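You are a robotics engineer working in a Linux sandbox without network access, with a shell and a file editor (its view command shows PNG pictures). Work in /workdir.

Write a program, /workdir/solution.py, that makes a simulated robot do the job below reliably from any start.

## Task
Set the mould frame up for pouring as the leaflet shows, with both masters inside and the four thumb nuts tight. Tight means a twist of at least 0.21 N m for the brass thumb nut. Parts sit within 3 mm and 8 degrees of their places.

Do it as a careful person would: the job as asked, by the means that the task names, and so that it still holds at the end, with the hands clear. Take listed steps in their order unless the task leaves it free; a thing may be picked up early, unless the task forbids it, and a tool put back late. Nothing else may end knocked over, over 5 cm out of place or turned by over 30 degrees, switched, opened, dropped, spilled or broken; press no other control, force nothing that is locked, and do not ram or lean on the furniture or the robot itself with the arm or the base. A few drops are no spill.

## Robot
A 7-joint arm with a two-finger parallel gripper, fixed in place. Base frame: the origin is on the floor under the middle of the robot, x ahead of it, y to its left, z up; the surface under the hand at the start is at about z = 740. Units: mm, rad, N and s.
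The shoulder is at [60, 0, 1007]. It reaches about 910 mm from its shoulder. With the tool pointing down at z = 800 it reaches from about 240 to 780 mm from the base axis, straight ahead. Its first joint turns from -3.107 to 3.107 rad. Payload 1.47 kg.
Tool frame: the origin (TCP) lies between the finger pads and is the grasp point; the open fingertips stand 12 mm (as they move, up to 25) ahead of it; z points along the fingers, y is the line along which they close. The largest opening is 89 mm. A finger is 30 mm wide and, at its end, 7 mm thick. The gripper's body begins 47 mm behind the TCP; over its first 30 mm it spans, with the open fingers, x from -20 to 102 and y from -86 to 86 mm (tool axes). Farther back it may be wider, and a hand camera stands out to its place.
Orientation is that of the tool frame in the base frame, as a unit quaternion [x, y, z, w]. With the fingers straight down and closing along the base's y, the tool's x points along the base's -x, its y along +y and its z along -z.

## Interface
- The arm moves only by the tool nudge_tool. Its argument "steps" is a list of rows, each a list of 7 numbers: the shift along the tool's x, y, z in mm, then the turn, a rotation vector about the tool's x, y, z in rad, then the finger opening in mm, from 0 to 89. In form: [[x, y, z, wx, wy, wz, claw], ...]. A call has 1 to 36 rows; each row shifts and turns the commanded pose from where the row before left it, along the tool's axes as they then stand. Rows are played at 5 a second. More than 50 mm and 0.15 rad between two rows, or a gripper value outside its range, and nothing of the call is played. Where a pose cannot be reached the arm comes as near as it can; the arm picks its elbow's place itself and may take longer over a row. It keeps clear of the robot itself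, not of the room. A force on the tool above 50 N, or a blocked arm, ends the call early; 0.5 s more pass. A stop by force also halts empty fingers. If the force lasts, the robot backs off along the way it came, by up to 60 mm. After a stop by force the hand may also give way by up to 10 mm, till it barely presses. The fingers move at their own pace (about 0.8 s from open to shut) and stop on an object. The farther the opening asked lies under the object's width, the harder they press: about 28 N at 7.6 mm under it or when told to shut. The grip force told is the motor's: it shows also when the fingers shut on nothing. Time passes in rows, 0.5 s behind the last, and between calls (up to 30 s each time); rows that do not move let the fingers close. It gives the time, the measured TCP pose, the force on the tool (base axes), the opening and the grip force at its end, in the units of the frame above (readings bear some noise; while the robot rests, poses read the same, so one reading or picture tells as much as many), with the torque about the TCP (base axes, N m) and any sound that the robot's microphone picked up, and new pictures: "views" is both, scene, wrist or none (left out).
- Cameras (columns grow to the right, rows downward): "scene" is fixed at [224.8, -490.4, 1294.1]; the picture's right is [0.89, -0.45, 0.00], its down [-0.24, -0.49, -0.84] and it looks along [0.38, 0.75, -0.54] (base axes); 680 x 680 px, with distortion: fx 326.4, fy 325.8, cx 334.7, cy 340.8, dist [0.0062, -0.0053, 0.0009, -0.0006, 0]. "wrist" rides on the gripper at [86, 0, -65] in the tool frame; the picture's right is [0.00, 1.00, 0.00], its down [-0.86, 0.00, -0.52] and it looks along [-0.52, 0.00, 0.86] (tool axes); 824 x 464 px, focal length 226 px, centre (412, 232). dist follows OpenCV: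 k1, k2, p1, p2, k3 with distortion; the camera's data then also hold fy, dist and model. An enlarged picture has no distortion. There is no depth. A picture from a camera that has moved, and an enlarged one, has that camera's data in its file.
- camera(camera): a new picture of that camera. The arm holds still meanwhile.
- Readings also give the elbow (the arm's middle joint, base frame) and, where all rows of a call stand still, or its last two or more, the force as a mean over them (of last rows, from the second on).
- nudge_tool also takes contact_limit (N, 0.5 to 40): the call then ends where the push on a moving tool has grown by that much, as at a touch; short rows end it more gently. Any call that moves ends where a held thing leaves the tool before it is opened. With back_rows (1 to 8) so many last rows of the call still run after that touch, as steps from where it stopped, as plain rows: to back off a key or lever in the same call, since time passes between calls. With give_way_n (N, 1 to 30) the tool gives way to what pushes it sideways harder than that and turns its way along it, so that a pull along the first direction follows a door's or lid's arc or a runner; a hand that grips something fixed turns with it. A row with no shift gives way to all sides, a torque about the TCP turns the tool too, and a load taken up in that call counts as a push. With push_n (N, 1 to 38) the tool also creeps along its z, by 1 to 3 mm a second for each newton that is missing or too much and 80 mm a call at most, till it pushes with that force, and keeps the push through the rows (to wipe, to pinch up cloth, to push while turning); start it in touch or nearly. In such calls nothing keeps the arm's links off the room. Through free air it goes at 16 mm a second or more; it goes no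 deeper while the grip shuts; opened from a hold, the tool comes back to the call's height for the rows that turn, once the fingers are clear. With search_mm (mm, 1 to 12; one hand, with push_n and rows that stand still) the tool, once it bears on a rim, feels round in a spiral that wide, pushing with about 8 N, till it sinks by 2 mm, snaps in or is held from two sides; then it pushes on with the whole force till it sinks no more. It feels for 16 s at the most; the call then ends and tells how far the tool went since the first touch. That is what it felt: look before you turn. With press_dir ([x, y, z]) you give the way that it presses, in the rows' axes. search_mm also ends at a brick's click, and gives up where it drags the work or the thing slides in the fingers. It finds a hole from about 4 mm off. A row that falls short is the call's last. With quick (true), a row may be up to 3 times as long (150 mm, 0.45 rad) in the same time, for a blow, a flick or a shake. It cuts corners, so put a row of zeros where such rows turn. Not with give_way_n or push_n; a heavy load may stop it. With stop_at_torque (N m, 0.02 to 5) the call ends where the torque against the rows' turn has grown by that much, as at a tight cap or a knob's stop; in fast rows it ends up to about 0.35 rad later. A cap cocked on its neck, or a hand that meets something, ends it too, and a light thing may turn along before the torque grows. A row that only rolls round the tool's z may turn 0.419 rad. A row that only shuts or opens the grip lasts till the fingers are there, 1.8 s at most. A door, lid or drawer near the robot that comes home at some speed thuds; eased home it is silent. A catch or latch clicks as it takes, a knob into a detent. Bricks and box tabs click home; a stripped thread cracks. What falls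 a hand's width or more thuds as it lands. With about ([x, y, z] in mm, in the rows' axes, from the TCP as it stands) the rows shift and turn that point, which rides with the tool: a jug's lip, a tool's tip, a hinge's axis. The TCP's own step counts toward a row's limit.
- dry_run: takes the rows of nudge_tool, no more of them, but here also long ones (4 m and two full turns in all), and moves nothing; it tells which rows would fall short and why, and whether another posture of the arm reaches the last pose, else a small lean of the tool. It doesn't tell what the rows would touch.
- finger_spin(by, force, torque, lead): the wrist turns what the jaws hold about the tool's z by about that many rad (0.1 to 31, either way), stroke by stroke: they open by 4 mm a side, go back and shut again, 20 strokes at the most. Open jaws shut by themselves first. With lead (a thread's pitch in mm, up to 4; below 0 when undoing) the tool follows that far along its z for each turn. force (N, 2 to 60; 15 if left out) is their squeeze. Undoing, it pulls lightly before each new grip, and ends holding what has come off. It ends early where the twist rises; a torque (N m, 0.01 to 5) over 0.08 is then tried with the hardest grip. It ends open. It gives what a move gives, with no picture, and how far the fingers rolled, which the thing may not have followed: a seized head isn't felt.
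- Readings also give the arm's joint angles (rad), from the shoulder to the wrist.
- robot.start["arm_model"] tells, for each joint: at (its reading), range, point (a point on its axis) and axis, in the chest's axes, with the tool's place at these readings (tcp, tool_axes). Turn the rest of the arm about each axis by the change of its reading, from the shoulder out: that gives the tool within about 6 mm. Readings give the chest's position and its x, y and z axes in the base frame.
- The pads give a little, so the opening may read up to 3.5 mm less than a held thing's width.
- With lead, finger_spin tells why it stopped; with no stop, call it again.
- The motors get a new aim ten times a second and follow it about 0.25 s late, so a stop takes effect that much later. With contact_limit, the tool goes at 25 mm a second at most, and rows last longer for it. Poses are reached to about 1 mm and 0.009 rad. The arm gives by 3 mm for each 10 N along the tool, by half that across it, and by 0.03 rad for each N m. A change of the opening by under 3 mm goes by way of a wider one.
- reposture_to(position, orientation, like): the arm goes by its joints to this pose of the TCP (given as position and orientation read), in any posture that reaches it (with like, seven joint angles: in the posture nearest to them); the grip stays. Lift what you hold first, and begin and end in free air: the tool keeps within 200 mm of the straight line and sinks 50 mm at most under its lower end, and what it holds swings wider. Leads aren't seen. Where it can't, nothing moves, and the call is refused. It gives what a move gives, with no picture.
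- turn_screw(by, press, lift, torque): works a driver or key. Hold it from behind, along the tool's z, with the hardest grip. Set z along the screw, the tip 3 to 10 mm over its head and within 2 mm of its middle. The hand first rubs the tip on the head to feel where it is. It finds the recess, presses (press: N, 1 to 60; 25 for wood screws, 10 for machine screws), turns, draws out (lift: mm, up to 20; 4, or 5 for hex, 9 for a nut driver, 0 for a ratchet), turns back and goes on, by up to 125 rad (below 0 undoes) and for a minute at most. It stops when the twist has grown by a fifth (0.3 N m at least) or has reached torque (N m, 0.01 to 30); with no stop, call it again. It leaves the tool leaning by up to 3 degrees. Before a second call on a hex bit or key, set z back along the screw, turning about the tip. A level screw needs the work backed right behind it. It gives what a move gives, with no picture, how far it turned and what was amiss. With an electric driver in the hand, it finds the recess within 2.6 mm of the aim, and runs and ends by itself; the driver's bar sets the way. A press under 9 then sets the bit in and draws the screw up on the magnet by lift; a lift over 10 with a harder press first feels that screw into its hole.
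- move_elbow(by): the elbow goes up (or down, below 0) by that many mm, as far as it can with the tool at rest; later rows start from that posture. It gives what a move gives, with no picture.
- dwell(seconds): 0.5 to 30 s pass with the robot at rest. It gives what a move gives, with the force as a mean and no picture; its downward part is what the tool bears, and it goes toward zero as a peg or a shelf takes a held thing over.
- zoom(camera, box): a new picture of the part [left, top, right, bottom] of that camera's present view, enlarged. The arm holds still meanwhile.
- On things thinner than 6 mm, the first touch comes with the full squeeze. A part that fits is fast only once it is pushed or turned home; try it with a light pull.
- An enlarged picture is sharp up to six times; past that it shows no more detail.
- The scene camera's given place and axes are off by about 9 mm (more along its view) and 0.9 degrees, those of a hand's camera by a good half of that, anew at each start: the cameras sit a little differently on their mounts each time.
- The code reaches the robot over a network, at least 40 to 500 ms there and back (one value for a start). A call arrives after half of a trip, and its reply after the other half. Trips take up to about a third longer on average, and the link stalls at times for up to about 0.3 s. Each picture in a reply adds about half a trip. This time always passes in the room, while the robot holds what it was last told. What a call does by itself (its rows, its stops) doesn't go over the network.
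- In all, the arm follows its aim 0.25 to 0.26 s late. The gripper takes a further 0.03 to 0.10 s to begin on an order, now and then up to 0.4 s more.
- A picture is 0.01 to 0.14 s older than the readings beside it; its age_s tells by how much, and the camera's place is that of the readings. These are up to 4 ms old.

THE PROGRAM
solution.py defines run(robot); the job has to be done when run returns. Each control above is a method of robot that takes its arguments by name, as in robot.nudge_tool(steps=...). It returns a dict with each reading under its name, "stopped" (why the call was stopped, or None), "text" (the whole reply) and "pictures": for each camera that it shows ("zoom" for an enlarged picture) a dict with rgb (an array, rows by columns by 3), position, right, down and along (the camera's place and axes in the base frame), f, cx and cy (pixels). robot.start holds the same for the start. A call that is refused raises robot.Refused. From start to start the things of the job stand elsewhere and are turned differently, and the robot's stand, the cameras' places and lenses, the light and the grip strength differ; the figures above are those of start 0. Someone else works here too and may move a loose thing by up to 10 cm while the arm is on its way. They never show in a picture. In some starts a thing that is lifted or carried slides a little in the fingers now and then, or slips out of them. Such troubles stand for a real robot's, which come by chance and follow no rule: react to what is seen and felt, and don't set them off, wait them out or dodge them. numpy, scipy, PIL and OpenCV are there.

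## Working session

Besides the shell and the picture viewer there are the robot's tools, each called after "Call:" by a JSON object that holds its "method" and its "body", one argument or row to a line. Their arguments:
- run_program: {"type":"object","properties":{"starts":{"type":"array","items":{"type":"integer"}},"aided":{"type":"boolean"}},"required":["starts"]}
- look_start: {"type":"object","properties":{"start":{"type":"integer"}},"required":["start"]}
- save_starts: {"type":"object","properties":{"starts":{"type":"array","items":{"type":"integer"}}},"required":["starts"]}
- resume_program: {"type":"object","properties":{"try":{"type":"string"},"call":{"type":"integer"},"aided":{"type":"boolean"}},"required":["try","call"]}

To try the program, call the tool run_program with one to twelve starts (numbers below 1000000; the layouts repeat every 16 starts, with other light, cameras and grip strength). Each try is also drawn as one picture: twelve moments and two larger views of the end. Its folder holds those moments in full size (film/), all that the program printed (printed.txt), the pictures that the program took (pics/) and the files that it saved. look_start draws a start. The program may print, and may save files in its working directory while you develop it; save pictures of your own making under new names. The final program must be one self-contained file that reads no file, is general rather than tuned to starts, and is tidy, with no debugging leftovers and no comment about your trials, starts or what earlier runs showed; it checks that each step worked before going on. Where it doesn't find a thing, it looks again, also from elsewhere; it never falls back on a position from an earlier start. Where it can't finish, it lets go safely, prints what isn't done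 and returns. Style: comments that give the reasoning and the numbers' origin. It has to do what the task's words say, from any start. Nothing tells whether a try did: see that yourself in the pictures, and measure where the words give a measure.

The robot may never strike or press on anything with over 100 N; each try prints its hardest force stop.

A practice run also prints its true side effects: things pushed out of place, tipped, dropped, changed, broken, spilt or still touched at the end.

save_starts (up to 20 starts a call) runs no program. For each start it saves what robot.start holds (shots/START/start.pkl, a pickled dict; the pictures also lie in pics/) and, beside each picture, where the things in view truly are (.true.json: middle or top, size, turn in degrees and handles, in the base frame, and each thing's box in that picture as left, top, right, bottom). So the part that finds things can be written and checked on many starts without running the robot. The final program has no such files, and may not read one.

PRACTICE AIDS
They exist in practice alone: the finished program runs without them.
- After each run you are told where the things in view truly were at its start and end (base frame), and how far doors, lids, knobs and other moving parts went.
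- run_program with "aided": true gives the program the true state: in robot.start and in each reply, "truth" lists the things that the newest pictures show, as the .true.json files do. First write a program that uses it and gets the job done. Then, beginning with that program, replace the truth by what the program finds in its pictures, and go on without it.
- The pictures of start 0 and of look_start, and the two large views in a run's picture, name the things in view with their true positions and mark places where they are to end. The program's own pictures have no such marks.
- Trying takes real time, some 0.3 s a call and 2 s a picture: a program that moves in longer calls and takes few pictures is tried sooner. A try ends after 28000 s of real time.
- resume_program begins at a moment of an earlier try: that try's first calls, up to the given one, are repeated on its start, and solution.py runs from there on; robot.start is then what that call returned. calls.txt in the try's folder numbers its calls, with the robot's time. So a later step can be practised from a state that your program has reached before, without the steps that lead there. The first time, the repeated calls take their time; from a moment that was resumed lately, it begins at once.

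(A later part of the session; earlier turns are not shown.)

```bash
cd /workdir; cat dev/src/h_bench.py
```

```text
# ---------------------------------------------------------------------------------------------------------------------
# Getting to know the bench
# ---------------------------------------------------------------------------------------------------------------------

LOOSE_KINDS = (KEY, TOADSTOOL, POST, FUNNEL, NUT, BLOCK, ACORN)  # those with the most telling colours first
SMALL_PARTS = [kind for kind in LOOSE_KINDS if kind is not BLOCK]
STANDS = (RACK, CRADLE)


class Bench:
    """What stands where on the table, kept up to date by looking; and moving about above it."""

    def __init__(self, arm):
        self.arm, self.eye = arm, Eye(arm)
        self.base = self.leaflet = None
        self.loose = []  # parts not yet fitted, and their stands
        self.fitted = []  # parts in the mould
        self.stood = []  # where on the table things have been found standing
        self.load = None  # the part in the fingers, its pose being in the tool frame
        self.last = None  # the pose in which the part that was handled last was last known
        self.failed_grips = []  # tool poses that did not get hold of a part
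        self.rack_slid = np.zeros(3)  # how far the rack has been slid out of the way

    def things(self, but=None):
        return [thing for thing in (self.base, self.leaflet, *self.loose, *self.fitted) if thing is not but]

    def obstacles(self, but=None):
        return Obstacles(self.things(but), self.leaflet.pose)

    def hiders(self, view, near, but=None):
        """The solids, with their poses, that might stand between the camera and this point."""
        things = self.things(but)
        if self.load and self.load is not but:
            things.append(Thing(self.load.kind, view.hand @ self.load.pose))
        return [(thing.kind.solid, thing.pose) for thing in things
                if norm((thing.middle - near)[:2]) < thing.kind.radius + 130]

    def go(self, way, **options):
        if self.arm.play(way, **options):
            raise Trouble("the arm was stopped on its way: " + self.arm.reply["stopped"])

    def rise(self):
        """Goes up to where the hand and what it holds are above everything."""
        stops = [self.arm.tool, *self.obstacles().way_out(Hand(self.arm.width, self.load), self.arm.tool)[0]]
        legs = [(a, b) for a, b in zip(stops, stops[1:]) if norm(b.p - a.p) > 3]
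        self.go([drawn_in(pose) for a, b in legs for pose in way_between(a, b, 25)])

    def travel(self, goal, opening=None):
        """Rises, and goes on to this pose, which has to be as high."""
        arm = self.arm
        self.rise()
        if arm.wound_up() or (arm.angles[5] < 0) != bent_back(goal):
            self.relax_arm(bent_back(goal))
        arm.lift_elbow()
        arm.claw = opening or arm.claw
        self.go(self.obstacles().route(Hand(max(arm.width, arm.claw), self.load), arm.tool, goal))
        if bent_back(goal):  # the forearm is about to come down among things
            arm.lift_elbow()

    def come_over(self, tool, opening):
        """Travels to where the empty hand can go straight down to this pose."""
        *lower, top = self.obstacles().way_out(Hand(opening), tool)[0]
        self.travel(top, opening)
        for stop in reversed(lower):
            self.go(way_between(self.arm.tool, stop, 5), contact_limit=4)

    def parked(self, back):
        """A pose above the height of the leaflet's top edge, so far out that the upper arm stands upright."""
        tool = self.arm.tool
        return rolled_and_swung(SHOULDER + level(bearing(tool.p)) * 470 + Z * 40, 0 if back else roll_and_swing(tool)[0],
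                                -Y * 68 * DEG * back)

    def park(self):
        arm, goal = self.arm, self.parked(self.arm.angles[5] < 0)
        self.go(self.obstacles().route(Hand(arm.width, self.load), arm.tool, goal) if self.leaflet
                else way_between(arm.tool, goal))

    def relax_arm(self, back=False):
        """Takes up a plain posture, with the wrist bent forward or back.

        Rows can't take the wrist from one to the other without swinging it round. And each time the upper arm passes
        the vertical, joints 1 and 3 may wind toward their stops; where it stands upright, they can be wound back.
        """
        arm = self.arm
        DBG('   relax', back, arm.angles)
        with contextlib.suppress(Trouble):  # an arm that is wound up may not get all the way
            self.park()
        with contextlib.suppress(Trouble):  # if it is refused, the arm can still try as it is
            for bent in dict.fromkeys((arm.angles[5] < 0, back)):
                goal, (shoulder, elbow, wrist) = self.parked(bent), (-0.35, 2.86, -0.55) if bent else (0, 1.84, 1.33)
                arm.reposture(goal, np.array([bearing(goal.p), shoulder, 0, elbow, 0, wrist, -roll_and_swing(goal)[0]]))
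        DBG('   relaxed', arm.angles.round(1), arm.reply['stopped'])
        if self.load:
            self.check_hold()

    def find_base(self):
        """Looks out over the table from close to the robot till the base is seen; returns that view."""
        arm = self.arm
        arm.unwind(-2.5, 2.5)  # near its stops, the roll's sign can't be told from the tool's pose
        side, ahead = np.sign(roll_and_swing(arm.tool)[0]), bearing(arm.tool.p)
        for out, swing in ((320, 0), (400, 0), (340, 0.5), (340, -0.5), (340, 1.0), (340, -1.0)):
            way = level(ahead + swing)
            arm.move(Pose(SHOULDER + way * out + Z * 70, tool_axes(ahead + swing + side * 2.8)))
            view = self.eye.look()
            fit = spot_base(view, np.r_[(SHOULDER + way * (out + 100))[:2], TABLE], 400, 12)
            if fit.quality > 0.55 and fit.seen > 0.6:
                self.base = Thing(BASE, upright(np.r_[fit.pose.p[:2], TABLE]))
                return view
        raise Trouble("the mould frame is nowhere to be seen")

    def study_base(self, first_view):
        """Calibrates the camera on the base from all sides, and finds the leaflet behind it.

        The hand stays right over the base meanwhile, where the job itself needs free room.
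        """
        arm, eye = self.arm, self.eye
        side, fits, wides = np.sign(roll_and_swing(arm.tool)[0]), [], [first_view]
        self.relax_arm()  # it starts with its elbow out to one side
        for roll, tilt, distance, aside in ((2.7, 0, 300, 0), (2.7, 0, 200, 60), (1.57, -0.3, 210, 0), (1.0, 0.3, 190, -50),
                                            (0, 0.45, 220, 0), (-1.57, 0.5, 200, 0), (-1.2, 0, 200, -50),
                                            (-2.7, 0, 200, -60), (-2.7, -0.15, 290, 0)):
            floor = self.base.pose.p + Z * FLOOR_TOP
            goal = eye.aimed(floor, bearing(floor) + side * roll, tilt, distance, 0.08)
            if arm.wound_up():
                self.relax_arm()
            with contextlib.suppress(Trouble):  # any view serves, even if it is not the one that was meant
                arm.move(Hand(arm.width).raised(goal.shifted(goal.R[:, 1] * aside * side), CRUISE + 10))
            arm.lift_elbow()
            if abs(roll) > 2:
                wides.append(eye.look())
            fit = spot_base(eye.look(floor + box(77, 77, 0)), self.base.pose.p, 25, 3 if fits else 12)
            if fit.quality < 0.65 or fits and norm((fit.pose.p - floor)[:2]) > 12:
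                fit = spot_base(eye.look(), self.base.pose.p, 130, 12)
                if fit.quality > 0.55 and norm((fit.pose.p - floor)[:2]) > 12:  # someone has moved it
                    self.base.pose, fits = upright(np.r_[fit.pose.p[:2], TABLE]), []
                continue
            fits.append(fit)
            self.base.pose, scatter = calibrate(eye, fits)
        leaflet = spot_leaflet(wides) if len(fits) > 5 and scatter < 2 else None
        if leaflet:
            self.leaflet = Thing(LEAFLET, leaflet)
            eye.gains = eye.gains * 200 / paper_colour(wides, leaflet)
        return bool(leaflet)

    def look_from(self, depth, side, yaw, opening=None):
        """A wide view from high over this spot of the table (in the leaflet's frame), as far as the arm reaches."""
        out = self.leaflet.pose((depth, side, 0)) - SHOULDER
        p = np.r_[SHOULDER[:2] + unit(out[:2]) * np.clip(norm(out[:2]), 280, 630), TABLE + 225]
        roll = np.clip(wrap(self.leaflet.pose.yaw + yaw - bearing(p)), -2.7, 2.7)
        goal, hand, obstacles = Pose(p, tool_axes(bearing(p) + roll)), Hand(WIDE_OPEN, self.load), self.obstacles()
        for _ in range(8):
            if obstacles.gaps(hand, goal).min() < 20:
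                goal = goal.shifted(-20 * self.leaflet.pose.R[:, 0])
        with contextlib.suppress(FellShort):  # a view from a little short of the goal serves as well
            self.travel(goal, opening)
        return self.eye.look()

    def look_down_on(self, point, height, half, aside=(0, 0, 0)):
        """An enlarged view of a square round the point, from this high and this far aside, or as near as may be."""
        hand, roll, out = Hand(self.arm.width, self.load), roll_and_swing(self.arm.tool)[0], bearing(point)
        choices = []
        for yaw, back in itertools.product(np.arange(-2.5, 2.6, 0.25), (0, 40, 80, 120, 180)):
            shift = aside - level(out) * back
            # A tilt of 0.25 puts what is right under the camera midway between the fingers and the picture's edge.
            R = tool_axes(out + yaw, 0.25 - np.arctan2(shift @ level(out + yaw), height))
            choices.append((hand.raised(Pose(point + shift + Z * height - R @ self.eye.mount.p, R)),
                            0.05 * abs(yaw - roll) + back / 50))
        goal, _ = self.obstacles().best_of(choices, hand, 8)
        if goal is None:
            raise Trouble("the camera can't be brought over a spot")
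        with contextlib.suppress(FellShort):
            self.travel(goal)
        return self.eye.look(point + box(half, half, 0))

    def holds(self):
        """Whether the part that was taken is still between the fingers; the pads give by up to 3.5 mm."""
        return bool(self.load) and self.arm.width > self.load.width - 3.5

    def check_hold(self):
        if not self.holds():
            raise Trouble(f"the {self.load.kind.name} has left the fingers")

    def refit(self, thing, spread, view=None, **about):
        view = view or self.eye.look(thing.surroundings)
        return Fit(thing.kind, [view], thing.pose, spread, hiders=self.hiders(view, thing.middle, thing), **about)

    def check_base(self, view=None):
        """Follows the mould, which stands loose, by its floor or, once that is on, its top plate; returns the view."""
        mark = next((thing for thing in self.fitted if thing.kind is PLATE), self.base)
        kind, spread = (FLOOR, (2, 2, 0, 0, 0, 0.02)) if mark is self.base else (PLATE, (2, 2, 2, 0.015, 0.015, 0.02))
        view = view or self.eye.look(Thing(kind, mark.pose).surroundings)
        fit = Fit(kind, [view], mark.pose, spread, hiders=self.hiders(view, mark.middle, mark))
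        DBG('   base', (fit.pose.p - mark.pose.p).round(2), round(wrap(fit.pose.yaw - mark.pose.yaw) * 1e3), round(fit.quality, 2), round(fit.seen, 2))
        lost = fit.seen > 0.08 and fit.quality < 0.45
        if lost:
            wide = self.look_from(-140, self.leaflet.pose.inv()(mark.middle)[1], np.copysign(2.7, roll_and_swing(self.arm.tool)[0]))
            fit = spot_base(wide, mark.pose.p, 130) if mark is self.base else spot_plate([wide], mark.pose.p)
            DBG('   base lost', (fit.pose.p - mark.pose.p).round(2), round(fit.quality, 2), round(fit.seen, 2))
        if fit.seen > 0.2 and fit.quality > 0.35:
            twist, shift = wrap(fit.pose.yaw - mark.pose.yaw, np.pi), (fit.pose.p - mark.pose.p) * (1, 1, 0)
            move_together([self.base, *self.fitted], self.base.pose.turned(Z * twist, mark.pose.p).shifted(shift))
        if lost:
            raise Trouble("the mould frame is not where it was")
        return view

    def rack_and_walls(self):
        """The rack, if it has been found, followed by the walls that stand in it."""
        racks = [thing for thing in self.loose if thing.kind is RACK]
        return racks + [thing for rack in racks for thing in self.loose if thing.kind in WALLS
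                        and abs(thing.pose.R[:, 1] @ rack.pose.R[:, 1]) > 0.985 and rack.covers(thing.middle)]

    def check_rack(self):
        """Follows the rack, which is light and easily pushed, and the walls that stand in it."""
        def support(guess):
            move_together(group, guess)
            return shown[cover(view, group) > 0].sum()

        group = self.rack_and_walls()
        for rack in group[:1]:
            view = self.look_down_on(rack.middle, 230, 160)
            colours = cv2.GaussianBlur(view.rgb, (0, 0), 1) * self.eye.gains
            others = cover(view, [thing for thing in self.loose + self.fitted if thing not in group])
            shown = (np.maximum(WOOD(colours), acrylic(colours)) - 0.5) * (others == 0)
            for found in spot_rack(view, rack.pose.p, 110)[:1]:  # its ribs alone may put it a slot off
                pose = upright(found.pose.p, rack.pose.yaw + wrap(found.pose.yaw - rack.pose.yaw, np.pi))
                was, pose = rack.pose, max([rack.pose] + [pose @ Pose(Y * k * RACK_PITCH) for k in (0, -1, 1)], key=support)
                move_together(group, Fit(RACK, [view], pose, (1.5, 1.5, 0, 0, 0, 0.015)).pose)
                DBG('   rack', (pose.p - was.p).round(1), (rack.pose.p - pose.p).round(1))

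    def inland(self, points):
        """How far points are within the ground on which things have stood; the table's edge may be 20 mm beyond it."""
        back = self.leaflet.pose.inv()
        stood, (depth, side, _) = back(self.stood), back(points).T
        return np.min([depth - stood[:, 0].min(), side - stood[:, 1].min() + 20, stood[:, 1].max() - side + 20], axis=0)

    def free_spots(self, radius):
        """Spots within easy reach, with room round them and far from the table's edge, each with a cost."""
        spots = self.leaflet.pose([(depth, side, 0) for depth in range(-310, -20, 20) for side in range(-440, 441, 20)])
        spots = spots[self.inland(spots) > 5]
        room = cKDTree(np.concatenate(self.obstacles().points)[:, :2]).query(spots[:, :2])[0] - radius
        reach = norm((spots - SHOULDER)[:, :2])
        costs = 60 / np.clip(room, 1, 70) + abs(reach - 480) / 400 + np.maximum(100 - self.inland(spots), 0) / 50
        return [(spots[i], costs[i]) for i in np.argsort(costs)[:90] if room[i] > 12 and reach[i] < 660]

    def rests_on_stands(self, part, R):
        """The free places made for a part that is to have these axes but for a turn: pose, stand and cost of each."""
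        kind, rests = part.kind, []
        places = {RACK: [(0, slot, RACK_FLOOR) for slot in RACK_SLOTS if kind in WALLS],
                  CRADLE: [Z * CRADLE.height] * (kind is PLATE)}
        for stand in self.loose:
            for place, yaw in itertools.product(places.get(stand.kind, ()), (-np.pi / 2, np.pi / 2)):
                pose = kind.resting(stand.pose(place), turn(Z * (stand.pose.yaw + yaw - heading(R[:, 1]))) @ R)
                if gap_under(pose(kind.skin), [thing for thing in self.things(part) if thing is not stand]) > 3:
                    rests.append((pose, stand, -9))
        return rests

    def grip_for(self, part):
        obstacles, hand = self.obstacles(part), Hand(min(part.kind.height + 6, WIDE_OPEN))

        def dead_end(hold):
            """A cost if a wall that is held like this, by its edges, can't be stood on its end in the rack."""
            if part.kind not in WALLS or abs(hold.R[1, 2]) < 0.7:
                return 0
            rests = self.rests_on_stands(part, toppled(tool_axes(0) @ hold.R, part.kind.stances[1]))
            return 5 * (not obstacles.best_of([(pose @ hold.inv(), 0) for pose, _, _ in rests], hand, 2)[0])

        def tried(tool):
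            """A cost if a grip much like this one has failed, which may have been bad luck once, but not twice."""
            failures = sum(norm(tool.p - other.p) < 8 and abs(tool.R[:, 1] @ other.R[:, 1]) > 0.95
                           and tool.R[:, 2] @ other.R[:, 2] > 0.97 for other in self.failed_grips)
            return 0.9 * failures if failures < 2 else np.inf

        return obstacles.grip_for(part, lambda tool, pose: dead_end(tool.inv() @ pose) + tried(tool))

    def rest_for_load(self, clear_of=None):
        """The pose in which to set down what is held, in the best stance that its grip allows, and its stand if any."""
        load, kind, obstacles = self.load, self.load.kind, self.obstacles()
        hand, spots = Hand(load.width + 6), self.free_spots(kind.radius)

        def dead_end(tool):
            """A cost if the part would lie where it lay, or where no slanting hand gets at it to raise it further."""
            pose = tool @ load.pose
            tops = [top for top in kind.stances[rank - 1] @ pose.R.T if abs(top[2]) < 0.5]
            lanes = [(hand.raised(Pose(pose(kind.solid.middle) + 20 * top, tool_axes(heading(-top), 60 * DEG)),
                                  TABLE + 3), 0) for top in tops[::len(tops) // 12 + 1]]
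            return 5 * (rank > 0 and (norm(pose.p - self.last.p) < 50 or not obstacles.best_of(lanes, hand, 2.5)[0]))

        for rank, stance in enumerate(kind.stances):
            R = toppled(tool_axes(0) @ load.pose.R, stance)
            rests = [(kind.resting(spot, turn(Z * (bearing(spot) + yaw)) @ R), None, cost)
                     for (spot, cost), yaw in itertools.product(spots, np.arange(16) * np.pi / 8)
                     if not (kind in WALLS and rank == 1)]  # on its end, a wall topples unless it is in the rack
            choices = {}
            for pose, stand, cost in rests + self.rests_on_stands(load, R) * (rank < 2):
                tool = hand.raised(pose @ load.pose.inv(), TABLE + 1)
                if (tool(load.pose.p)[2] < pose.p[2] + LAST_DROPS[rank] + 4
                        and not (clear_of and norm((pose.p - clear_of.middle)[:2]) < kind.radius + 90)):
                    choices[tool] = pose, stand, cost
            tool, _ = obstacles.best_of([(tool, rest[2]) for tool, rest in choices.items()], hand, 0.5, dead_end)
            if tool:
                return choices[tool][:2]
        raise Trouble(f"there is no room to set the {kind.name} down")

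    def lacking(self):
        """The kinds of which fewer are known than the job has."""
        known = [thing.kind for thing in self.loose + self.fitted]
        return [kind for kind in (PLATE, *WALLS, *LOOSE_KINDS) if known.count(kind) < kind.count]

    def survey(self):
        """Finds all that is not in the mould yet; what is missed is looked for again from other sides."""
        untouched = not self.stood
        self.arm.grip(max(self.arm.claw, self.arm.width) + 4)
        self.rise()
        views = []
        for stations in ([(-100, 330, -2.7), (-140, 170, -2.9), (-140, 0, -2.7), (-140, -170, 2.9), (-100, -340, 2.7)],
                         [(30, -400, -1.6), (-230, -300, 0), (-220, 0, 0), (-230, 300, 0), (30, 380, 1.6)]):
            if roll_and_swing(self.arm.tool)[0] * stations[0][1] < 0:
                stations.reverse()
            views += [self.look_from(*station, WIDE_OPEN) for station in stations]
            self.take_stock(views, untouched)
            DBG('survey lacks', [k.name for k in self.lacking()], len(self.loose))
            if self.lacking() in ([], [BLOCK]):
                return
        for kind in self.lacking():
            if kind is not BLOCK:
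                self.find_fallen(kind, views)

    def take_stock(self, views, untouched):
        """Finds the things that stand on the table. Once the work has begun, one in a new place may have fallen over."""
        self.loose = [thing for thing in self.loose if thing.kind in STANDS or self.still_there(thing, views)]
        for kind in (PLATE, RACK, *LOOSE_KINDS):
            for spot in likely_spots(kind, kind.marks, views, self.leaflet)[:14] if self.wants(kind) else []:
                near = nearest_views(views, spot + Z * kind.height / 2, self.leaflet.pose)
                taken = any(thing.covers(spot) for thing in self.things()
                            if kind in LOOSE_KINDS or thing.kind not in STANDS)
                # A single view can't tell a post from the robot's own black stand, beyond the table's edge.
                if self.wants(kind) and len(near) > (kind is POST) and not taken:
                    with contextlib.suppress(Trouble):  # a false lead may lie where the camera can't go
                        found = self.find_rack(spot) if kind is RACK else self.find_standing(kind, spot, near, untouched)
                        renewed = [thing.kind for thing in found if thing.kind in STANDS]
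                        self.loose = [thing for thing in self.loose if thing.kind not in renewed] + found
                        self.stood += [thing.pose.p for thing in found if untouched]

    def wants(self, kind):
        if kind is RACK:  # it is found by its walls
            return any(wall in self.lacking() for wall in WALLS) and not any(t.kind in WALLS for t in self.loose)
        return kind in self.lacking()

    def still_there(self, thing, views):
        """Whether the thing shows its colour where it was last seen, to the nearest views."""
        shares = [thing.kind.likeness(view.colours(view.project(thing.pose(thing.kind.core)[None]))).mean()
                  for view in nearest_views(views, thing.middle, self.leaflet.pose, 3)]
        if shares and np.mean(shares) < 0.4: DBG('     there', thing.kind.name, np.round(shares, 2))
        return not shares or np.mean(shares) > 0.3

    def find_standing(self, kind, spot, near, untouched):
        hiders = self.hiders(near[0], spot)
        fit = spot_plate(near, spot, hiders) if kind is PLATE else fit_standing(kind, near, spot, 2.5, hiders)
        if fit.quality < kind.good:
            return []
        if not untouched and kind is not BLOCK:
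            return self.examine(kind, fit.pose.p)
        on_cradle = kind is PLATE and fit.pose.p[2] > TABLE + 8
        return [Thing(kind, fit.pose)] + [Thing(CRADLE, fit.pose.shifted(-Z * CRADLE.height))] * int(on_cradle)

    def find_rack(self, near):
        """The rack and its walls, from a look that is repeated till it is from right above them."""
        for _ in range(3):
            found = spot_rack(self.look_down_on(near + Z * 40, 220, 95), near, 60)
            if not found or norm(found[0].pose.p - near) < 20:
                break
            near = found[0].pose.p
        return found

    def find_fallen(self, kind, views):
        """Looks for a dropped part wherever there is more of its colour than is accounted for, and where it was last."""
        known = [thing for thing in self.things() if thing.kind.likeness is kind.likeness]
        last_place = (self.last or self.base.pose).p
        spots = [likely_spots(kind, [ground + kind.girth / 2], views, self.leaflet, known, 40)[:4] + Z * ground
                 for ground in (0, FLOOR_TOP, PLATE_TOP - 25, PLATE_TOP)]
        leads = sorted(np.concatenate(spots), key=lambda spot: -self.promise(kind, spot, views, last_place))[:6]
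        leads.insert(2, last_place)
        for i, spot in enumerate(leads):
            if kind in self.lacking() and all(norm((spot - other)[:2]) > 30 for other in leads[:i]):
                with contextlib.suppress(Trouble):  # a false lead may lie where the camera can't go
                    self.loose += self.examine(kind, spot)

    def promise(self, kind, spot, views, last_place):
        """How well the nearest views agree on the part's colour just over this spot; a part seldom rolls far."""
        point = spot + Z * kind.girth / 2
        likes = [kind.mark_likeness(view.colours(view.project(point[None, None]), 1.5)).item()
                 for view in nearest_views(views, point, self.leaflet.pose, 5)]
        DBG('     lead', spot.round(), np.round(likes, 1), round(norm((spot - last_place)[:2])))
        return sum(likes) / (len(likes) + 1) - norm((spot - last_place)[:2]) / 800

    def examine(self, kind, near, but=None):
        """Looks from four sides at a place where a part may lie any way up; returns a list of the part, or of none."""
        spot, half = np.r_[near[:2], TABLE], norm(kind.solid.size) / 2 + 40
        things = [t for t in self.things(but) if norm((t.middle - spot)[:2]) < t.kind.radius + half + 70]
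        ground = max([thing.top - 45 for thing in things if thing.kind is not LEAFLET and thing.covers(spot)] + [TABLE])
        point, board = np.r_[spot[:2], ground + 20], self.leaflet.pose
        # Beside the leaflet, all the views have to be from the side where its board is not in the way.
        depth, side, _ = board.inv()(spot)
        away = board.yaw + np.sign(side) * np.pi / 2
        asides = ([30 * level(away)] + [110 * level(away + way) for way in (1, 0, -1)] if depth > 0 and abs(side) < 300
                  else [0 * X] + [100 * level(bearing(spot) + way) for way in (1.2, np.pi, -1.2)])
        views = [self.look_down_on(point, 130 + half / 2, half, aside) for aside in asides]
        EXAMINED(self, kind, views, spot, half, things)
        fit = fit_fallen(kind, views, spot, half, things, self.last)
        return [Thing(kind, fit.pose, stray=True)] if fit else []
```

```bash
cd /workdir; sed -n 1,260p dev/src/i_work.py
```

```text
# ---------------------------------------------------------------------------------------------------------------------
# Picking up and fitting
# ---------------------------------------------------------------------------------------------------------------------

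PITCH = 1.0  # the rods are M6
THREAD = 6.0  # how high over the plate a nut rests on the start of the thread
TIGHT = 0.3  # N m; the task asks for 0.21, and the wrist's reading has 0.02 of noise


class Seat:
    """A part's place in the mould frame. depth is how far the part sinks from its first possible touch till home."""

    def __init__(self, kind, spot, height, depth, yaw=0.0):
        self.kind, self.pose, self.depth = kind, upright((*spot, height), yaw), depth
        self.part = None  # what has been put there
        self.tool = None  # the tool's pose, in the mould frame, that brings it home
        self.felt_home = False
        self.rolled = 0.0  # how far a nut has been spun
        self.done = False


def leaflet_steps():
    """The seats in the order of the leaflet's steps 2 to 9; the nuts go crosswise, to draw the plate down evenly."""
    return [*[Seat(KEY, hole, SEAT, 8) for hole in KEY_HOLES],
            Seat(ACORN, (24, 0), SEAT, 8), Seat(TOADSTOOL, (-22, 0), SEAT, 8),
            *[Seat(POST, rod, SEAT, ROD_TOP - SEAT) for rod in RODS],
            *[Seat(SHORT_WALL, (x, 0), SEAT, 60, np.pi / 2) for x in (-65, 65)],
            *[Seat(LONG_WALL, (0, y), SEAT, 60) for y in (-50, 50)],
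            Seat(PLATE, (0, 0), PLATE_SEAT, ROD_TOP - PLATE_SEAT),
            *[Seat(NUT, RODS[i], PLATE_TOP, ROD_TOP - PLATE_TOP) for i in (0, 3, 1, 2)],
            Seat(FUNNEL, (0, 0), PLATE_TOP - 19, 19)]


def squared(hold, kind):
    """A part's pose in the tool frame once the flat pads have centred it and pressed it square."""
    by_its_ends = abs(hold.R[1, 2]) > 0.7
    axis = unit(hold.R[:, 2] * (Y if by_its_ends else 1 - Y))
    pose = hold.turned(np.cross(hold.R[:, 2], axis), hold(kind.solid.middle if by_its_ends else Z * kind.waist))
    if kind.period and not by_its_ends:
        pose = pose @ Pose(R=turn(Z * wrap(heading(pose.R[1]), np.pi / 2)))
    return pose.shifted(-Y * pose(kind.solid.middle))


class Fitter:
    """Does the job, seat by seat."""

    def __init__(self, robot):
        self.arm = Arm(robot)
        self.bench = Bench(self.arm)
        self.seats = leaflet_steps()

    def approach(self, part):
        """Brings the open hand just above the part for a last look; returns the grip on it as it is seen there."""
        arm, bench, kind = self.arm, self.bench, part.kind
        for examined in range(6):
            if kind in WALLS and part.stray:  # it may have to be stood in the rack, where the camera can't see then
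                bench.check_rack()
            grip, was = bench.grip_for(part), part.middle
            if grip:
                part.pose = bench.last = grip.pose
                bench.come_over(grip.tool, grip.opening)
                height = min(Hand(grip.opening).raised(grip.tool, part.top + 8).p[2], arm.tool.p[2])
                careful = {"step": 5, "contact_limit": 4} if part.stray else {"step": 25}
                arm.move(withdrawn(grip.tool, height - grip.tool.p[2]), **careful)
                fit = self.last_look(part)
                DBG(kind.name, part.middle.round(), 'seen', (fit.pose.p - part.pose.p).round(1), round(fit.quality, 2), round(fit.seen, 2), 'w', grip.width, grip.opening, 'tilt', round(180 - (grip.pose.inv() @ grip.tool).lean / DEG), round(180 - grip.tool.lean / DEG), 'gap', bench.obstacles(part).gaps(Hand(grip.opening), grip.tool)[1:].min().round(1))
                if fit.quality > kind.sure:
                    return grip._replace(pose=fit.pose, tool=fit.pose @ grip.pose.inv() @ grip.tool)
                if examined and (fit.quality > 0.1 or fit.seen < 0.3):  # four views have only just agreed on it
                    return grip
            elif not (self.slide_rack(part) or self.shove(part)):
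                self.clear_neighbour(part)
            meant = part.middle - was
            found = bench.examine(kind, part.middle, part) or norm(meant) > 30 and bench.examine(kind, was, part)
            if not found:
                bench.loose.remove(part)
                raise Trouble(f"the {kind.name} is not where it was")
            part.pose, part.stray = found[0].pose, True
            part.stuck = part.stuck + [unit(meant)] if norm(part.middle - was) < 6 else []
        raise Trouble(f"the hand can't get at the {kind.name}")

    def last_look(self, part):
        """Fits the part anew. A wall that has come back into the rack keeps to its slot, but may lean by 0.14 rad."""
        bench, pose = self.bench, part.pose
        if part.stray and part in bench.rack_and_walls():
            return bench.refit(part, (2, 0.7, 0, 0.07, 0, 0.005), axes=turn(Z * (heading(pose.R[:, 1]) - np.pi / 2)),
                               pivot=np.r_[part.middle[:2], TABLE + RACK_FLOOR])
        return bench.refit(part, (2, 2, 0, 0, 0, 0.04 * bool(part.kind.period or pose.lean > 0.5)))

    def slide_rack(self, part):
        """Slides the rack aside by a pair of its ribs, if the hand then gets at the part; tells if it has done so.

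        It stays within 40 mm of its own place, where the task allows 50.
        """
        def blocked(start):
            end = start.shifted(shift)
            return 0 if obstacles.best_of([(end, 0)], hand)[0] else np.inf

        arm, bench, group, hand = self.arm, self.bench, self.bench.rack_and_walls(), Hand(RACK.width + 8)
        if not group or group[0].covers(part.middle) or group[0].distances(part.skin).min() > 80:
            return False
        rack, pose = group[0], group[0].pose
        others = [thing for thing in bench.things(part) if thing not in group]
        for berth in (-Y, Y, -X, unit(-Y - X), unit(Y - X), 0 * X):
            shift = bench.leaflet.pose.R @ berth * 40 - bench.rack_slid
            there = np.concatenate([thing.skin for thing in group]) + shift
            if (norm(shift) < 20 or bench.inland(rack.middle + shift) < 20 or gap_under(there + 3 * Z, others) < 2
                    or part.distances(there).min() < 2):
                continue
            ribs = [(pose @ Pose((x, slot, RACK.tips + tip_reach(RACK.width)), tool_axes(yaw)), abs(slot) / 100)
                    for x, slot, yaw in itertools.product((-30, 0, 30), RACK_SLOTS, (0, np.pi))]
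            obstacles = Obstacles(others, bench.leaflet.pose)
            tool, _ = bench.obstacles(rack).best_of(ribs, hand, 2, blocked)
            move_together(group, pose.shifted(shift))
            helps = tool and bench.grip_for(part)
            move_together(group, pose)
            if helps:
                bench.come_over(tool, RACK.width + 8)
                if not arm.move(tool, 5, contact_limit=4):
                    arm.grip(RACK.width - 9)
                    arm.move(tool.shifted(shift + Z), 3, contact_limit=10)
                    arm.grip(RACK.width + 8)
                shift = (arm.tool.p - tool.p) * (1, 1, 0)
                DBG('   SLIDES RACK', shift.round(), (arm.tool.p - tool.p)[2].round(1))
                move_together(group, pose.shifted(shift))
                bench.rack_slid = bench.rack_slid + shift
                return norm(shift) > 5
        return False

    def shove(self, part):
        """Slides a part that the fingers can't get round into the open; tells if there was a way to try."""
        def allowed(spot):
            return bench.inland(spot) > edge and all(unit(spot - part.middle) @ way < 0.85 for way in part.stuck)

        arm, bench = self.arm, self.bench
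        edge = min(bench.inland(part.middle), 0) - 5
        way, on_top = bench.obstacles(part).shove_for(part, allowed)
        if way:
            bench.come_over(way[0], SHUT)
            if not arm.move(way[0].shifted(6 * on_top * Z), 5, contact_limit=4):
                if on_top:
                    arm.move(way[0].shifted(-2 * Z), 1.2, contact_limit=2)
                    slowly = way[:1] * 5 + way_between(way[0], way[-1], 2)
                    arm.press([tool.shifted(arm.tool.p - way[0].p) for tool in slowly], 3)
                else:
                    arm.play(way, contact_limit=3)
                DBG('   DRAGS', part.kind.name, on_top, (way[-1].p - way[0].p).round(), round(wrap(way[-1].yaw - way[0].yaw) / DEG), (arm.tool.p - way[0].p).round(1), round(180 - way[0].lean / DEG), bool(arm.reply['stopped']))
            reached = min(way[1:], key=lambda tool: norm((tool.p - arm.tool.p)[:2]))
            part.pose = bench.last = reached @ way[0].inv() @ part.pose
        return bool(way)

    def clear_neighbour(self, part):
        """Sets the small part that stands nearest to this one aside."""
        bench = self.bench
        gaps = {other: other.distances(part.skin).min() for other in bench.loose
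                if other.kind in SMALL_PARTS and other is not part}
        neighbour = next((other for other in sorted(gaps, key=gaps.get) if gaps[other] < 45 and bench.grip_for(other)),
                         None)
        if not neighbour:
            raise Trouble(f"the hand can't get at the {part.kind.name}")
        DBG('   MAKES ROOM', neighbour.kind.name)
        self.pick(neighbour)
        self.set_down(clear_of=part)

    def pick(self, part):
        """Takes the part and lifts it a little."""
        arm, bench, kind = self.arm, self.bench, part.kind
        grip = self.approach(part)
        bench.loose.remove(part)  # from here on it is either in the hand or has to be looked for anew
        bench.failed_grips.append(grip.tool)  # till it has worked
        if arm.move(grip.tool, 5, contact_limit=4) and norm(arm.tool.p - grip.tool.p) > 2.5:
            raise Trouble(f"the hand touched something on its way down to the {kind.name}")
        arm.settle(grip.tool, 0.6, 0.7, 0.01, 2)
        arm.grip(grip.width - 9)
        DBG('   width', arm.width, arm.force.round(1), (arm.tool.p - grip.tool.p).round(1), arm.reply['grasp_force'], arm.angles.round(1))
        if abs(arm.width - grip.width) > 3:
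            arm.grip(grip.opening)
            raise Trouble(f"the fingers did not close on the {kind.name}")
        part.pose, part.width = squared(arm.tool.inv() @ grip.pose, kind), grip.width
        bench.load = part
        # No part weighs over 3.5 N; a first stop may only mean that the fingertips had been pressing on the table.
        if all(arm.move(grip.tool.shifted(20 * Z), 5, contact_limit=6) and bench.holds() for _ in range(2)):
            arm.move(grip.tool, 3, contact_limit=8)
            self.let_go()
            raise Trouble(f"the {kind.name} is caught on something")
        bench.check_hold()
        bench.failed_grips.pop()

    def check_load(self):
        """Looks how the part sits in the fingers: as it was taken, slid down a little, or slid far and askew."""
        load, arm, kind = self.bench.load, self.arm, self.bench.load.kind
        held = Thing(kind, arm.tool @ load.pose)
        view = self.bench.eye.look(np.r_[held.surroundings, held.surroundings - 10 * Z])
        self.bench.check_hold()
        guess, axes = view.hand @ load.pose, turn(Z * (heading(view.hand.R[:, 1]) - np.pi / 2))
        pivot, roll = view.hand(Z * 17), 0.003 * bool(kind.period)
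        fit = Fit(kind, [view], guess, (0.5, 0.3, 0.2, kind.wobble, 0.005, roll), axes, pivot)
        for down, aside, slide, swing in ((3, 0.7, 4, 0.02), (12, 1.5, 6, 0.08)):
            slid = Fit(kind, [view], guess.shifted(-down * Z), (aside, 0.3, slide, kind.wobble, swing, roll), axes, pivot)
            DBG('   hold', *[(axes.T @ (f.pose.p - guess.p)).round(2) for f in (fit, slid)], (turn_vector(slid.pose.R @ guess.R.T) @ axes * 1e3).round()[1], round(fit.quality, 2), round(slid.quality, 2), 'SLID' * bool(slid.quality - fit.quality > (0.06 if abs(slid.pose.p[2] - fit.pose.p[2]) > 1.4 else 0.15)))
            # One picture tells the height only to about 1.4 mm, so a slide has to fit clearly better.
            if slid.quality - fit.quality > (0.06 if abs(slid.pose.p[2] - fit.pose.p[2]) > 1.4 else 0.15):
                fit = slid
            if fit.quality > 0.8:
                break
        load.pose = view.hand.inv() @ fit.pose

    def let_go(self):
        """Opens the fingers just enough to clear the part, as there is little room in the mould."""
        part, self.bench.load = self.bench.load, None
        part.pose = self.bench.last = self.arm.tool @ part.pose
        self.arm.grip(part.width + 6)
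        return part

    def set_down(self, clear_of=None):
        """Sets the part in the fingers down on a free spot, as nearly upright as its grip allows; returns it."""
        arm, bench, load = self.arm, self.bench, self.bench.load
        pose, stand = bench.rest_for_load(clear_of)
        bench.travel(Hand(arm.width, load).raised(pose @ load.pose.inv()))
        self.check_load()
        goal = Hand(arm.width).raised(pose @ load.pose.inv(), TABLE)
        depth = RACK.height - RACK_FLOOR if stand and stand.kind is RACK else 0
        self.touch_down(goal, depth)
        if depth:
            self.find_hole(goal, depth, 5.5)  # taking a wall out may have shifted the rack; its ribs are 7 mm wide
            self.push_home(goal)
        DBG('   set down', round(pose.lean / DEG), arm.tool(load.middle).round(1), (arm.tool.p - goal.p).round(1), round(180 - goal.lean / DEG), bool(arm.reply['stopped']), arm.angles.round(1))
        bench.check_hold()
        pose = pose.shifted(self.short_of(goal) * (1, 1, 0))
        self.let_go()
        bench.loose.append(Thing(load.kind, pose, stray=True))
        return bench.loose[-1]

    def fetch(self, kind):
        """Gets a part of this kind into a straight grip; only the funnel has room to go in from a slanting one."""
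        bench = self.bench
        if bench.load and bench.load.kind is not kind:
            self.set_down()
        if not bench.load:
            parts = [thing for thing in bench.loose if thing.kind is kind]
            if not parts:
                raise Trouble(f"no {kind.name} is to be seen")
            # One that has dropped may be in the way; of the rest, the near ones make room for the far.
            urgent = [part for part in parts if part.stray and (bench.base.covers(part.middle) or bench.grip_for(part))]
            self.pick(min(urgent or parts, key=lambda part: (part.stray, norm(part.middle - SHOULDER))))
        for _ in range(6):
            slant, aside = np.pi - bench.load.pose.lean, abs(bench.load.middle[0])
            if slant < 1.1 if kind is FUNNEL else slant < 0.1 and aside < 15:
                return
            self.pick(self.set_down())
        raise Trouble(f"the {kind.name} can't be stood upright")

    def place(self, seat):
        """Brings the part in the fingers into its seat; a nut is left on the start of its thread."""
        arm, bench, load, kind = self.arm, self.bench, self.bench.load, seat.kind
        tools = [bench.base.pose @ seat.pose @ upright(Z * 3, yaw) @ load.pose.inv() for yaw in kind.turns()]
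        if kind is NUT:  # the strokes that spin it need the wrist far from its stops
            tools = [tool for tool in tools if 0.5 < roll_and_swing(tool)[0] < 1.4]
        tool, _ = bench.obstacles().best_of([(tool, 0) for tool in tools], Hand(kind.width + 6))
        if tool is None:
```

```bash
cd /workdir; sed -n 261,520p dev/src/i_work.py
```

```text
            raise Trouble(f"the hand has no room to fit the {kind.name}")
        spot = bench.base.pose.inv() @ tool.shifted(-Z * 3) @ load.pose
        bench.travel(Hand(arm.width, load).raised(tool))
        view = bench.check_base()
        self.check_load()
        goal = bench.base.pose @ spot @ load.pose.inv()
        if kind is NUT:  # the mould is followed by its plate by now, which has 1 mm of play on the rods
            fit = Fit(ROD_TIP, [view], bench.base.pose @ spot, (0.8, 0.8, 0, 0, 0, 0))
            DBG('   rod', (fit.pose.p - bench.base.pose(spot.p)).round(2), round(fit.quality, 2), round(fit.seen, 2))
            goal = goal.shifted((fit.pose.p - bench.base.pose(spot.p)) * (fit.quality > 0.6))
        self.touch_down(goal, seat.depth)
        if kind is NUT:
            self.start_nut(goal)
            seat.felt_home, seat.rolled, bench.load = False, 0.0, None
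        else:  # one that slipped out just now may well have dropped into place
            self.find_hole(goal, seat.depth)
            seat.felt_home = self.push_home(goal)
            self.let_go()
        seat.part, seat.tool, load.pose = load, bench.base.pose.inv() @ goal, bench.base.pose @ spot
        bench.fitted.append(load)

    def foot(self, goal):
        """The point, in the tool frame, on which the part in the fingers stands when the tool is at this goal."""
        load, up = self.bench.load, goal.R[2]
        return load.middle + up * ((load.skin - load.middle) @ up).min()

    def short_of(self, goal):
        """Where the foot of the part in the fingers is, from where the goal puts it."""
        return self.arm.tool(self.foot(goal)) - goal(self.foot(goal))

    def sidestep(self, goal, k, spacing=0.33):
        """Slides the part, under a light push, to the k-th point of a spiral that covers the ground evenly.

        The base is loose and slides at 3 to 5 N, so the robot's own search, which pushes with 8 N, would drag it.
        """
        tool = self.arm.tool
        shift = (level(2.4 * k) * spacing * np.sqrt(k) - self.short_of(goal)) * (1, 1, 0)
        self.arm.press([tool.shifted(shift * s) for s in (0.35, 0.7, 1)], 2.5)

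    def ease(self):
        """Pushes lightly and gives way sideways, so that a chamfer can lead the part in."""
        self.arm.press([self.arm.tool] * 8, 4, give_way_n=1)

    def touch_down(self, goal, rim):
        """Lowers the part till it lands on the rim of its place, rim mm over the goal, or has just passed that."""
        arm = self.arm
        arm.move(goal.shifted(Z * (rim + 15)), 20)
        if self.bench.holds() and not arm.move(goal.shifted(Z * (rim + 3)), 3, contact_limit=4):
            arm.settle(goal.shifted(Z * (rim + 3)), 0.5, 1, 0.007, 3, point=self.foot(goal))
            arm.move(arm.tool.shifted(-7 * Z), 1.2, contact_limit=3)
        DBG('   first', self.short_of(goal).round(1))

    def find_hole(self, goal, rim, within=1.8):
        """Feels round on the rim till the part sinks in; in the mould, the aim is off by half that far at most."""
        for k in range(30):
            if self.short_of(goal)[2] < rim - 1.7 or not self.bench.holds():
                DBG('   touch', k, self.short_of(goal).round(1))
                return
            self.sidestep(goal, k, within / np.sqrt(30))
        DBG('   touch', self.short_of(goal).round(1))
        raise Trouble(f"the {self.bench.load.kind.name} finds no way into its place")

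    def push_home(self, goal):
        """Pushes the part down, working it loose where it catches; tells if it got all the way.

        One that has slid in the fingers is home sooner, so a no still has to be checked.
        """
        arm = self.arm
        for k in range(9):
            if not self.bench.holds():
                break
            if k > 1 and k % 2:
                self.sidestep(goal, k - 3)
            elif k > 1:
                self.ease()
            height = self.short_of(goal)[2]
            arm.move(arm.tool.shifted(-Z * (height - 0.2)), 4 if height > 12 else 1.5, contact_limit=8)
            DBG('   down', self.short_of(goal).round(1), arm.force.round(), bool(arm.reply['stopped']))
            if self.short_of(goal)[2] < 1 + 0.1 * k:
                return self.bench.holds()
        return False

    def start_nut(self, goal):
        """Works the nut over the rod's chamfered tip; from there it slides down to the start of the thread."""
        for k in range(0, 40, 3):
            self.bench.check_hold()
            self.ease()
            DBG('   eased', self.short_of(goal).round(1), self.arm.force.round(1))
            if self.short_of(goal)[2] < THREAD + 3.5:  # on the chamfer it stands 4.4 mm and more above the thread
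                self.ease()
                DBG('   eased', self.short_of(goal).round(1), self.arm.force.round(1), round((np.pi - self.arm.tool.lean) * 1e3))
                self.bench.check_hold()
                if self.short_of(goal)[2] < THREAD - 2.5:  # it has gone down beside the rod
                    break
                return
            self.sidestep(goal, k)
        raise Trouble("the thumb nut has not gone on its rod")

    def adopt_nut(self, seat):
        """Takes a nut that has dropped right onto the start of its thread as placed; it may not come off again."""
        bench, place = self.bench, self.bench.base.pose @ seat.pose
        for nut in [thing for thing in bench.loose if thing.kind is NUT and thing.pose.lean < 0.2]:
            if (abs(nut.pose.p - place(Z * THREAD)) < 3.5).all():
                tool = Pose(place(Z * (NUT.tips + tip_reach(NUT.width))), tool_axes(bearing(place.p) + 0.9))
                seat.part, seat.tool, nut.pose = nut, bench.base.pose.inv() @ tool, place
                seat.felt_home, seat.rolled = False, 0.0
                bench.loose.remove(nut)
                bench.fitted.append(nut)

    def tighten(self, seat):
        """Spins the nut down its thread till the twist is reached. That takes three calls; more mean that it slips."""
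        arm, bench = self.arm, self.bench
        if norm(arm.tool.p - bench.base.pose(seat.tool.p)) > 15:
            bench.travel(Hand(NUT.width + 12).raised(bench.base.pose @ seat.tool), NUT.width + 12)
            bench.check_base()
            arm.move((bench.base.pose @ seat.tool).shifted(Z * self.thread_left(seat)), 4, contact_limit=4)
        for torque in (TIGHT,) * 4 + (TIGHT - 0.05,) * 2:
            why = arm.call("finger_spin", by=31, lead=PITCH, torque=torque)
            arm.claw = arm.width
            seat.rolled += arm.reply["fingers rolled"]
            DBG('   spun', round(seat.rolled, 1), arm.reply['strokes'], (arm.tool.p - bench.base.pose(seat.tool.p)).round(1), np.round(arm.reply['joint angles'], 1), why)
            if why and "torque asked" in why:
                seat.felt_home = self.thread_left(seat) < 1
                return
            height = bench.base.pose(seat.tool.p)[2] + self.thread_left(seat)
            arm.move(Pose(np.r_[arm.tool.p[:2], height], tool_axes(arm.tool.yaw)))
            arm.unwind(-1, -0.7)
            arm.lift_elbow()
        raise Trouble("the thumb nut does not come tight")

    @staticmethod
    def thread_left(seat):
        return max(0, THREAD - PITCH * seat.rolled / (2 * np.pi))

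    def feel_top(self, part):
        """Presses lightly on a fitted part with the fingertips; tells how much higher it stands than it should."""
        arm, kind, hand = self.arm, part.kind, Hand(part.kind.straddle)
        top = part.pose(Z * (kind.height + tip_reach(kind.straddle)))
        tool, _ = self.bench.obstacles(part).best_of(
            [(Pose(top, tool_axes(part.pose.yaw + kind.across + yaw)), 0) for yaw in kind.turns()], hand)
        if tool is None:
            raise Trouble(f"the hand has no room to feel the {kind.name}")
        self.bench.travel(hand.raised(tool, CRUISE + 20), kind.straddle)
        if not arm.move(tool.shifted(Z * 6), 4, contact_limit=4):
            arm.move(tool.shifted(-Z * 5), 1.2, contact_limit=4)
        DBG('   felt top', (arm.tool.p - top).round(1), arm.force.round(1), bool(arm.reply['stopped']))
        return arm.tool.p[2] - top[2]

    def check_seated(self, seat):
        """Looks, and in doubt feels, whether the part is all the way down; if not, it is taken out again."""
        bench, part, kind = self.bench, seat.part, seat.kind
        view = bench.check_base(bench.look_down_on(bench.base.pose(Z * 50), 190, 85))
        cant = 0.02 * (kind is PLATE)
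        fit = bench.refit(part, (0.6, 0.6, 3 if seat.felt_home else 6, cant, cant, 0.02 * bool(kind.period)), view)
        seen, high = fit.quality > kind.good, (fit.pose(kind.solid.corners) - part.pose(kind.solid.corners))[:, 2].max()
        DBG('   sits', (fit.pose.p - part.pose.p).round(2), round(high, 1), round(fit.quality, 2), round(fit.seen, 2))
        # The picture tells the height of the plate's corners to 0.5 mm, but that of a small part only to 2 mm.
        if kind is PLATE:
            home = seen and high < 1.3
        elif seen and seat.felt_home and high < 3.5:
            home = True
        else:
            high = self.feel_top(part) if seen or seat.felt_home else -np.inf
            home = abs(high) < 2
        if home:
            return
        if kind is not NUT:  # a nut that is tight too high up can't be pulled off
            seat.part = None
            bench.fitted.remove(part)
            if seen and high > 0:
                part.pose = upright(fit.pose.p, fit.pose.yaw) if kind is PLATE else part.pose.shifted(Z * high)
                part.stray = True
                bench.loose.append(part)
                self.pick(part)
        raise Trouble(f"the {kind.name} does not sit in its place")

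    def check_contents(self):
        """Looks whether a falling part has knocked a key or a master out of its hole, and if so puts that back."""
        bench = self.bench
        view = bench.check_base(bench.look_down_on(bench.base.pose(Z * 50), 190, 85))
        for seat in [seat for seat in self.seats if seat.kind in (KEY, ACORN, TOADSTOOL)]:
            fit = bench.refit(seat.part, (0.6, 0.6, 0, 0, 0, 0), view)
            DBG('   contents', seat.kind.name, (fit.pose.p - seat.part.pose.p).round(1), round(fit.quality, 2), round(fit.seen, 2))
            if fit.seen > 0.5 and fit.quality < seat.kind.good:
                bench.fitted.remove(seat.part)
                bench.last, seat.part, seat.done = seat.part.pose, None, False
                self.fill(seat)

    def recover(self, afresh):
        """After a trouble: a part that is still held gets another try, unless afresh; else all is looked for anew."""
        if afresh and self.bench.holds():
            self.set_down()
        if not self.bench.holds():
            if self.bench.load:
                self.let_go()
            self.bench.survey()
            DUMP(self)

    def fill(self, seat, attempts=7):
        for attempt in range(attempts):
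            try:
                if attempt or not self.bench.loose:
                    self.recover(afresh=attempt % 3 == 0)
                if seat.kind is NUT and not seat.part:
                    self.adopt_nut(seat)
                if not seat.part:
                    self.fetch(seat.kind)
                    self.place(seat)
                if seat.kind is NUT and not seat.felt_home:
                    self.tighten(seat)
                self.check_seated(seat)
                seat.done = True
                DUMP(self)
                return
            except Trouble:
                DBG('TROUBLE', _sys.exc_info()[1], '|', (self.arm.reply['stopped'] or '')[:40], self.arm.width)
                if attempt == attempts - 1:
                    raise

    def work(self):
        if not any(self.bench.study_base(self.bench.find_base()) for _ in range(3)):
            raise Trouble("the camera could not be calibrated on the mould frame")
        for seat in self.seats:
            if seat.kind is PLATE:
                self.check_contents()
            self.fill(seat)

    def stand_clear(self):
        """Puts down what is still held, and lifts the hand well away from the mould."""
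        bench = self.bench
        for clear_of in [None] + bench.rack_and_walls()[:1]:  # a wall that won't go into the rack goes on the table
            with contextlib.suppress(Trouble):
                if bench.holds():
                    self.set_down(clear_of)
        if bench.leaflet:
            bench.rise()
            bench.park()


def run(robot):
    fitter = Fitter(robot)
    for phase in (fitter.work, fitter.stand_clear):
        try:
            phase()
        except Trouble as trouble:
            print(f"Stopped: {trouble}.")
    left = [seat.kind.name for seat in fitter.seats if not seat.done]
    print("Not fitted: " + ", ".join(left) + "." if left else "The mould frame is set up for pouring.")
```

```bash
cd /workdir/dev; cat sh.sh; W=170 ./sh.sh 46 15 'TROUBLE|acorn|DRAGS|DROP|Stopped|Not fitted' | tail -40
```

```text
#!/bin/bash
# sh.sh run [start] : short trace
for d in $(printf "/workdir/runs/%03d_start" $1)${2:-*}; do echo "== ${d##*start}"; grep -E "DROPPED|GAVE UP|TROUBLE|examined|DRAGS|ROOM|set down|Error|${3:-XXXX}" $d/out.txt | grep -v 'harness' | sed 's/  */ /g; s/in mould frame/mf/; s/\[[^]]* 740\.\] //' | cut -c1-${W:-110}; done
== 15
 79 DROPPED blue key from [ 413. -229. 871.] mf [246. -97. 131.]
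 110 examined blue key [ 369. -226.1 747.4] 90 0.86 0.86 1.0
 129 set down 90 [ 427.7 -297.6 747.4] [0.3 0.3 0.5] 0 True [-0.4 0.4 -0.3 2.2 0.2 0.6 1. ]
 148 set down 0 [ 427.6 -297.2 753.3] [ 0.1 0.6 -0.1] 28 True [-0.5 0.7 -0.4 1.7 0.5 1.3 0.3]
 187 DROPPED blue key from [ 508. -364. 832.] mf [393. -20. 91.]
 238 examined blue key [ 475.2 -407.3 747.2] 90 0.9 0.9 1.0
 256 set down 0 [ 427. -297.4 754.1] [-0.5 0.3 -0.1] 36 True [-0.1 0.4 -0.8 2.4 1.6 0.7 0.8]
 322 DROPPED blue key from [ 678. -221. 872.] mf [271. 167. 132.]
 370 examined blue key [ 668.1 -275.8 747. ] 90 0.91 0.91 1.0
 386 set down 90 [ 426.9 -298.4 747. ] [-0.6 -0.5 0.2] 0 True [ 0. 0.5 -0.7 2.2 0.5 0.6 0.8]
 407 set down 0 [ 428.8 -299. 752.7] [ 1.4 -1.1 -0.1] 28 True [-0.2 0.8 -0.7 1.7 0.8 1.4 0.2]
 443 acorn master [333. 264. 762.] seen [ 0.1 -0.5 0. ] 0.86 1.0 w 25.2 39.2 tilt 0 0 gap 25.0
 451 DROPPED acorn master from [440. 78. 883.] mf [-54. -33. 142.]
 469 survey lacks ['acorn master'] 18
 498 examined acorn master [590.4 158.2 760.4] 162 0.83 0.83 0.88
 509 acorn master [590. 158. 760.] seen [-0.6 0.1 0. ] 0.73 0.89 w 25.2 39.2 tilt 144 54 gap 1.1
 510 TROUBLE the hand touched something on its way down to the acorn master | stopped in row 4: the force on the tool 38.7
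 533 survey lacks ['acorn master'] 18
 564 examined acorn master [590.3 158.2 760.8] 162 0.92 0.92 0.89
 575 acorn master [590. 158. 761.] seen [-0.4 0.1 0. ] 0.71 0.9 w 25.2 39.2 tilt 144 53 gap 1.5
 576 TROUBLE the hand touched something on its way down to the acorn master | stopped in row 3: the force on the tool 38.7
 576 GAVE UP acorn master the hand touched something on its way down to the acorn master
Stopped: the hand touched something on its way down to the acorn master.
Not fitted: acorn master, toadstool master, corner post, corner post, corner post, corner post, short wall, short wall, long wall, long wall, top plate, thumb nut, thumb 
```

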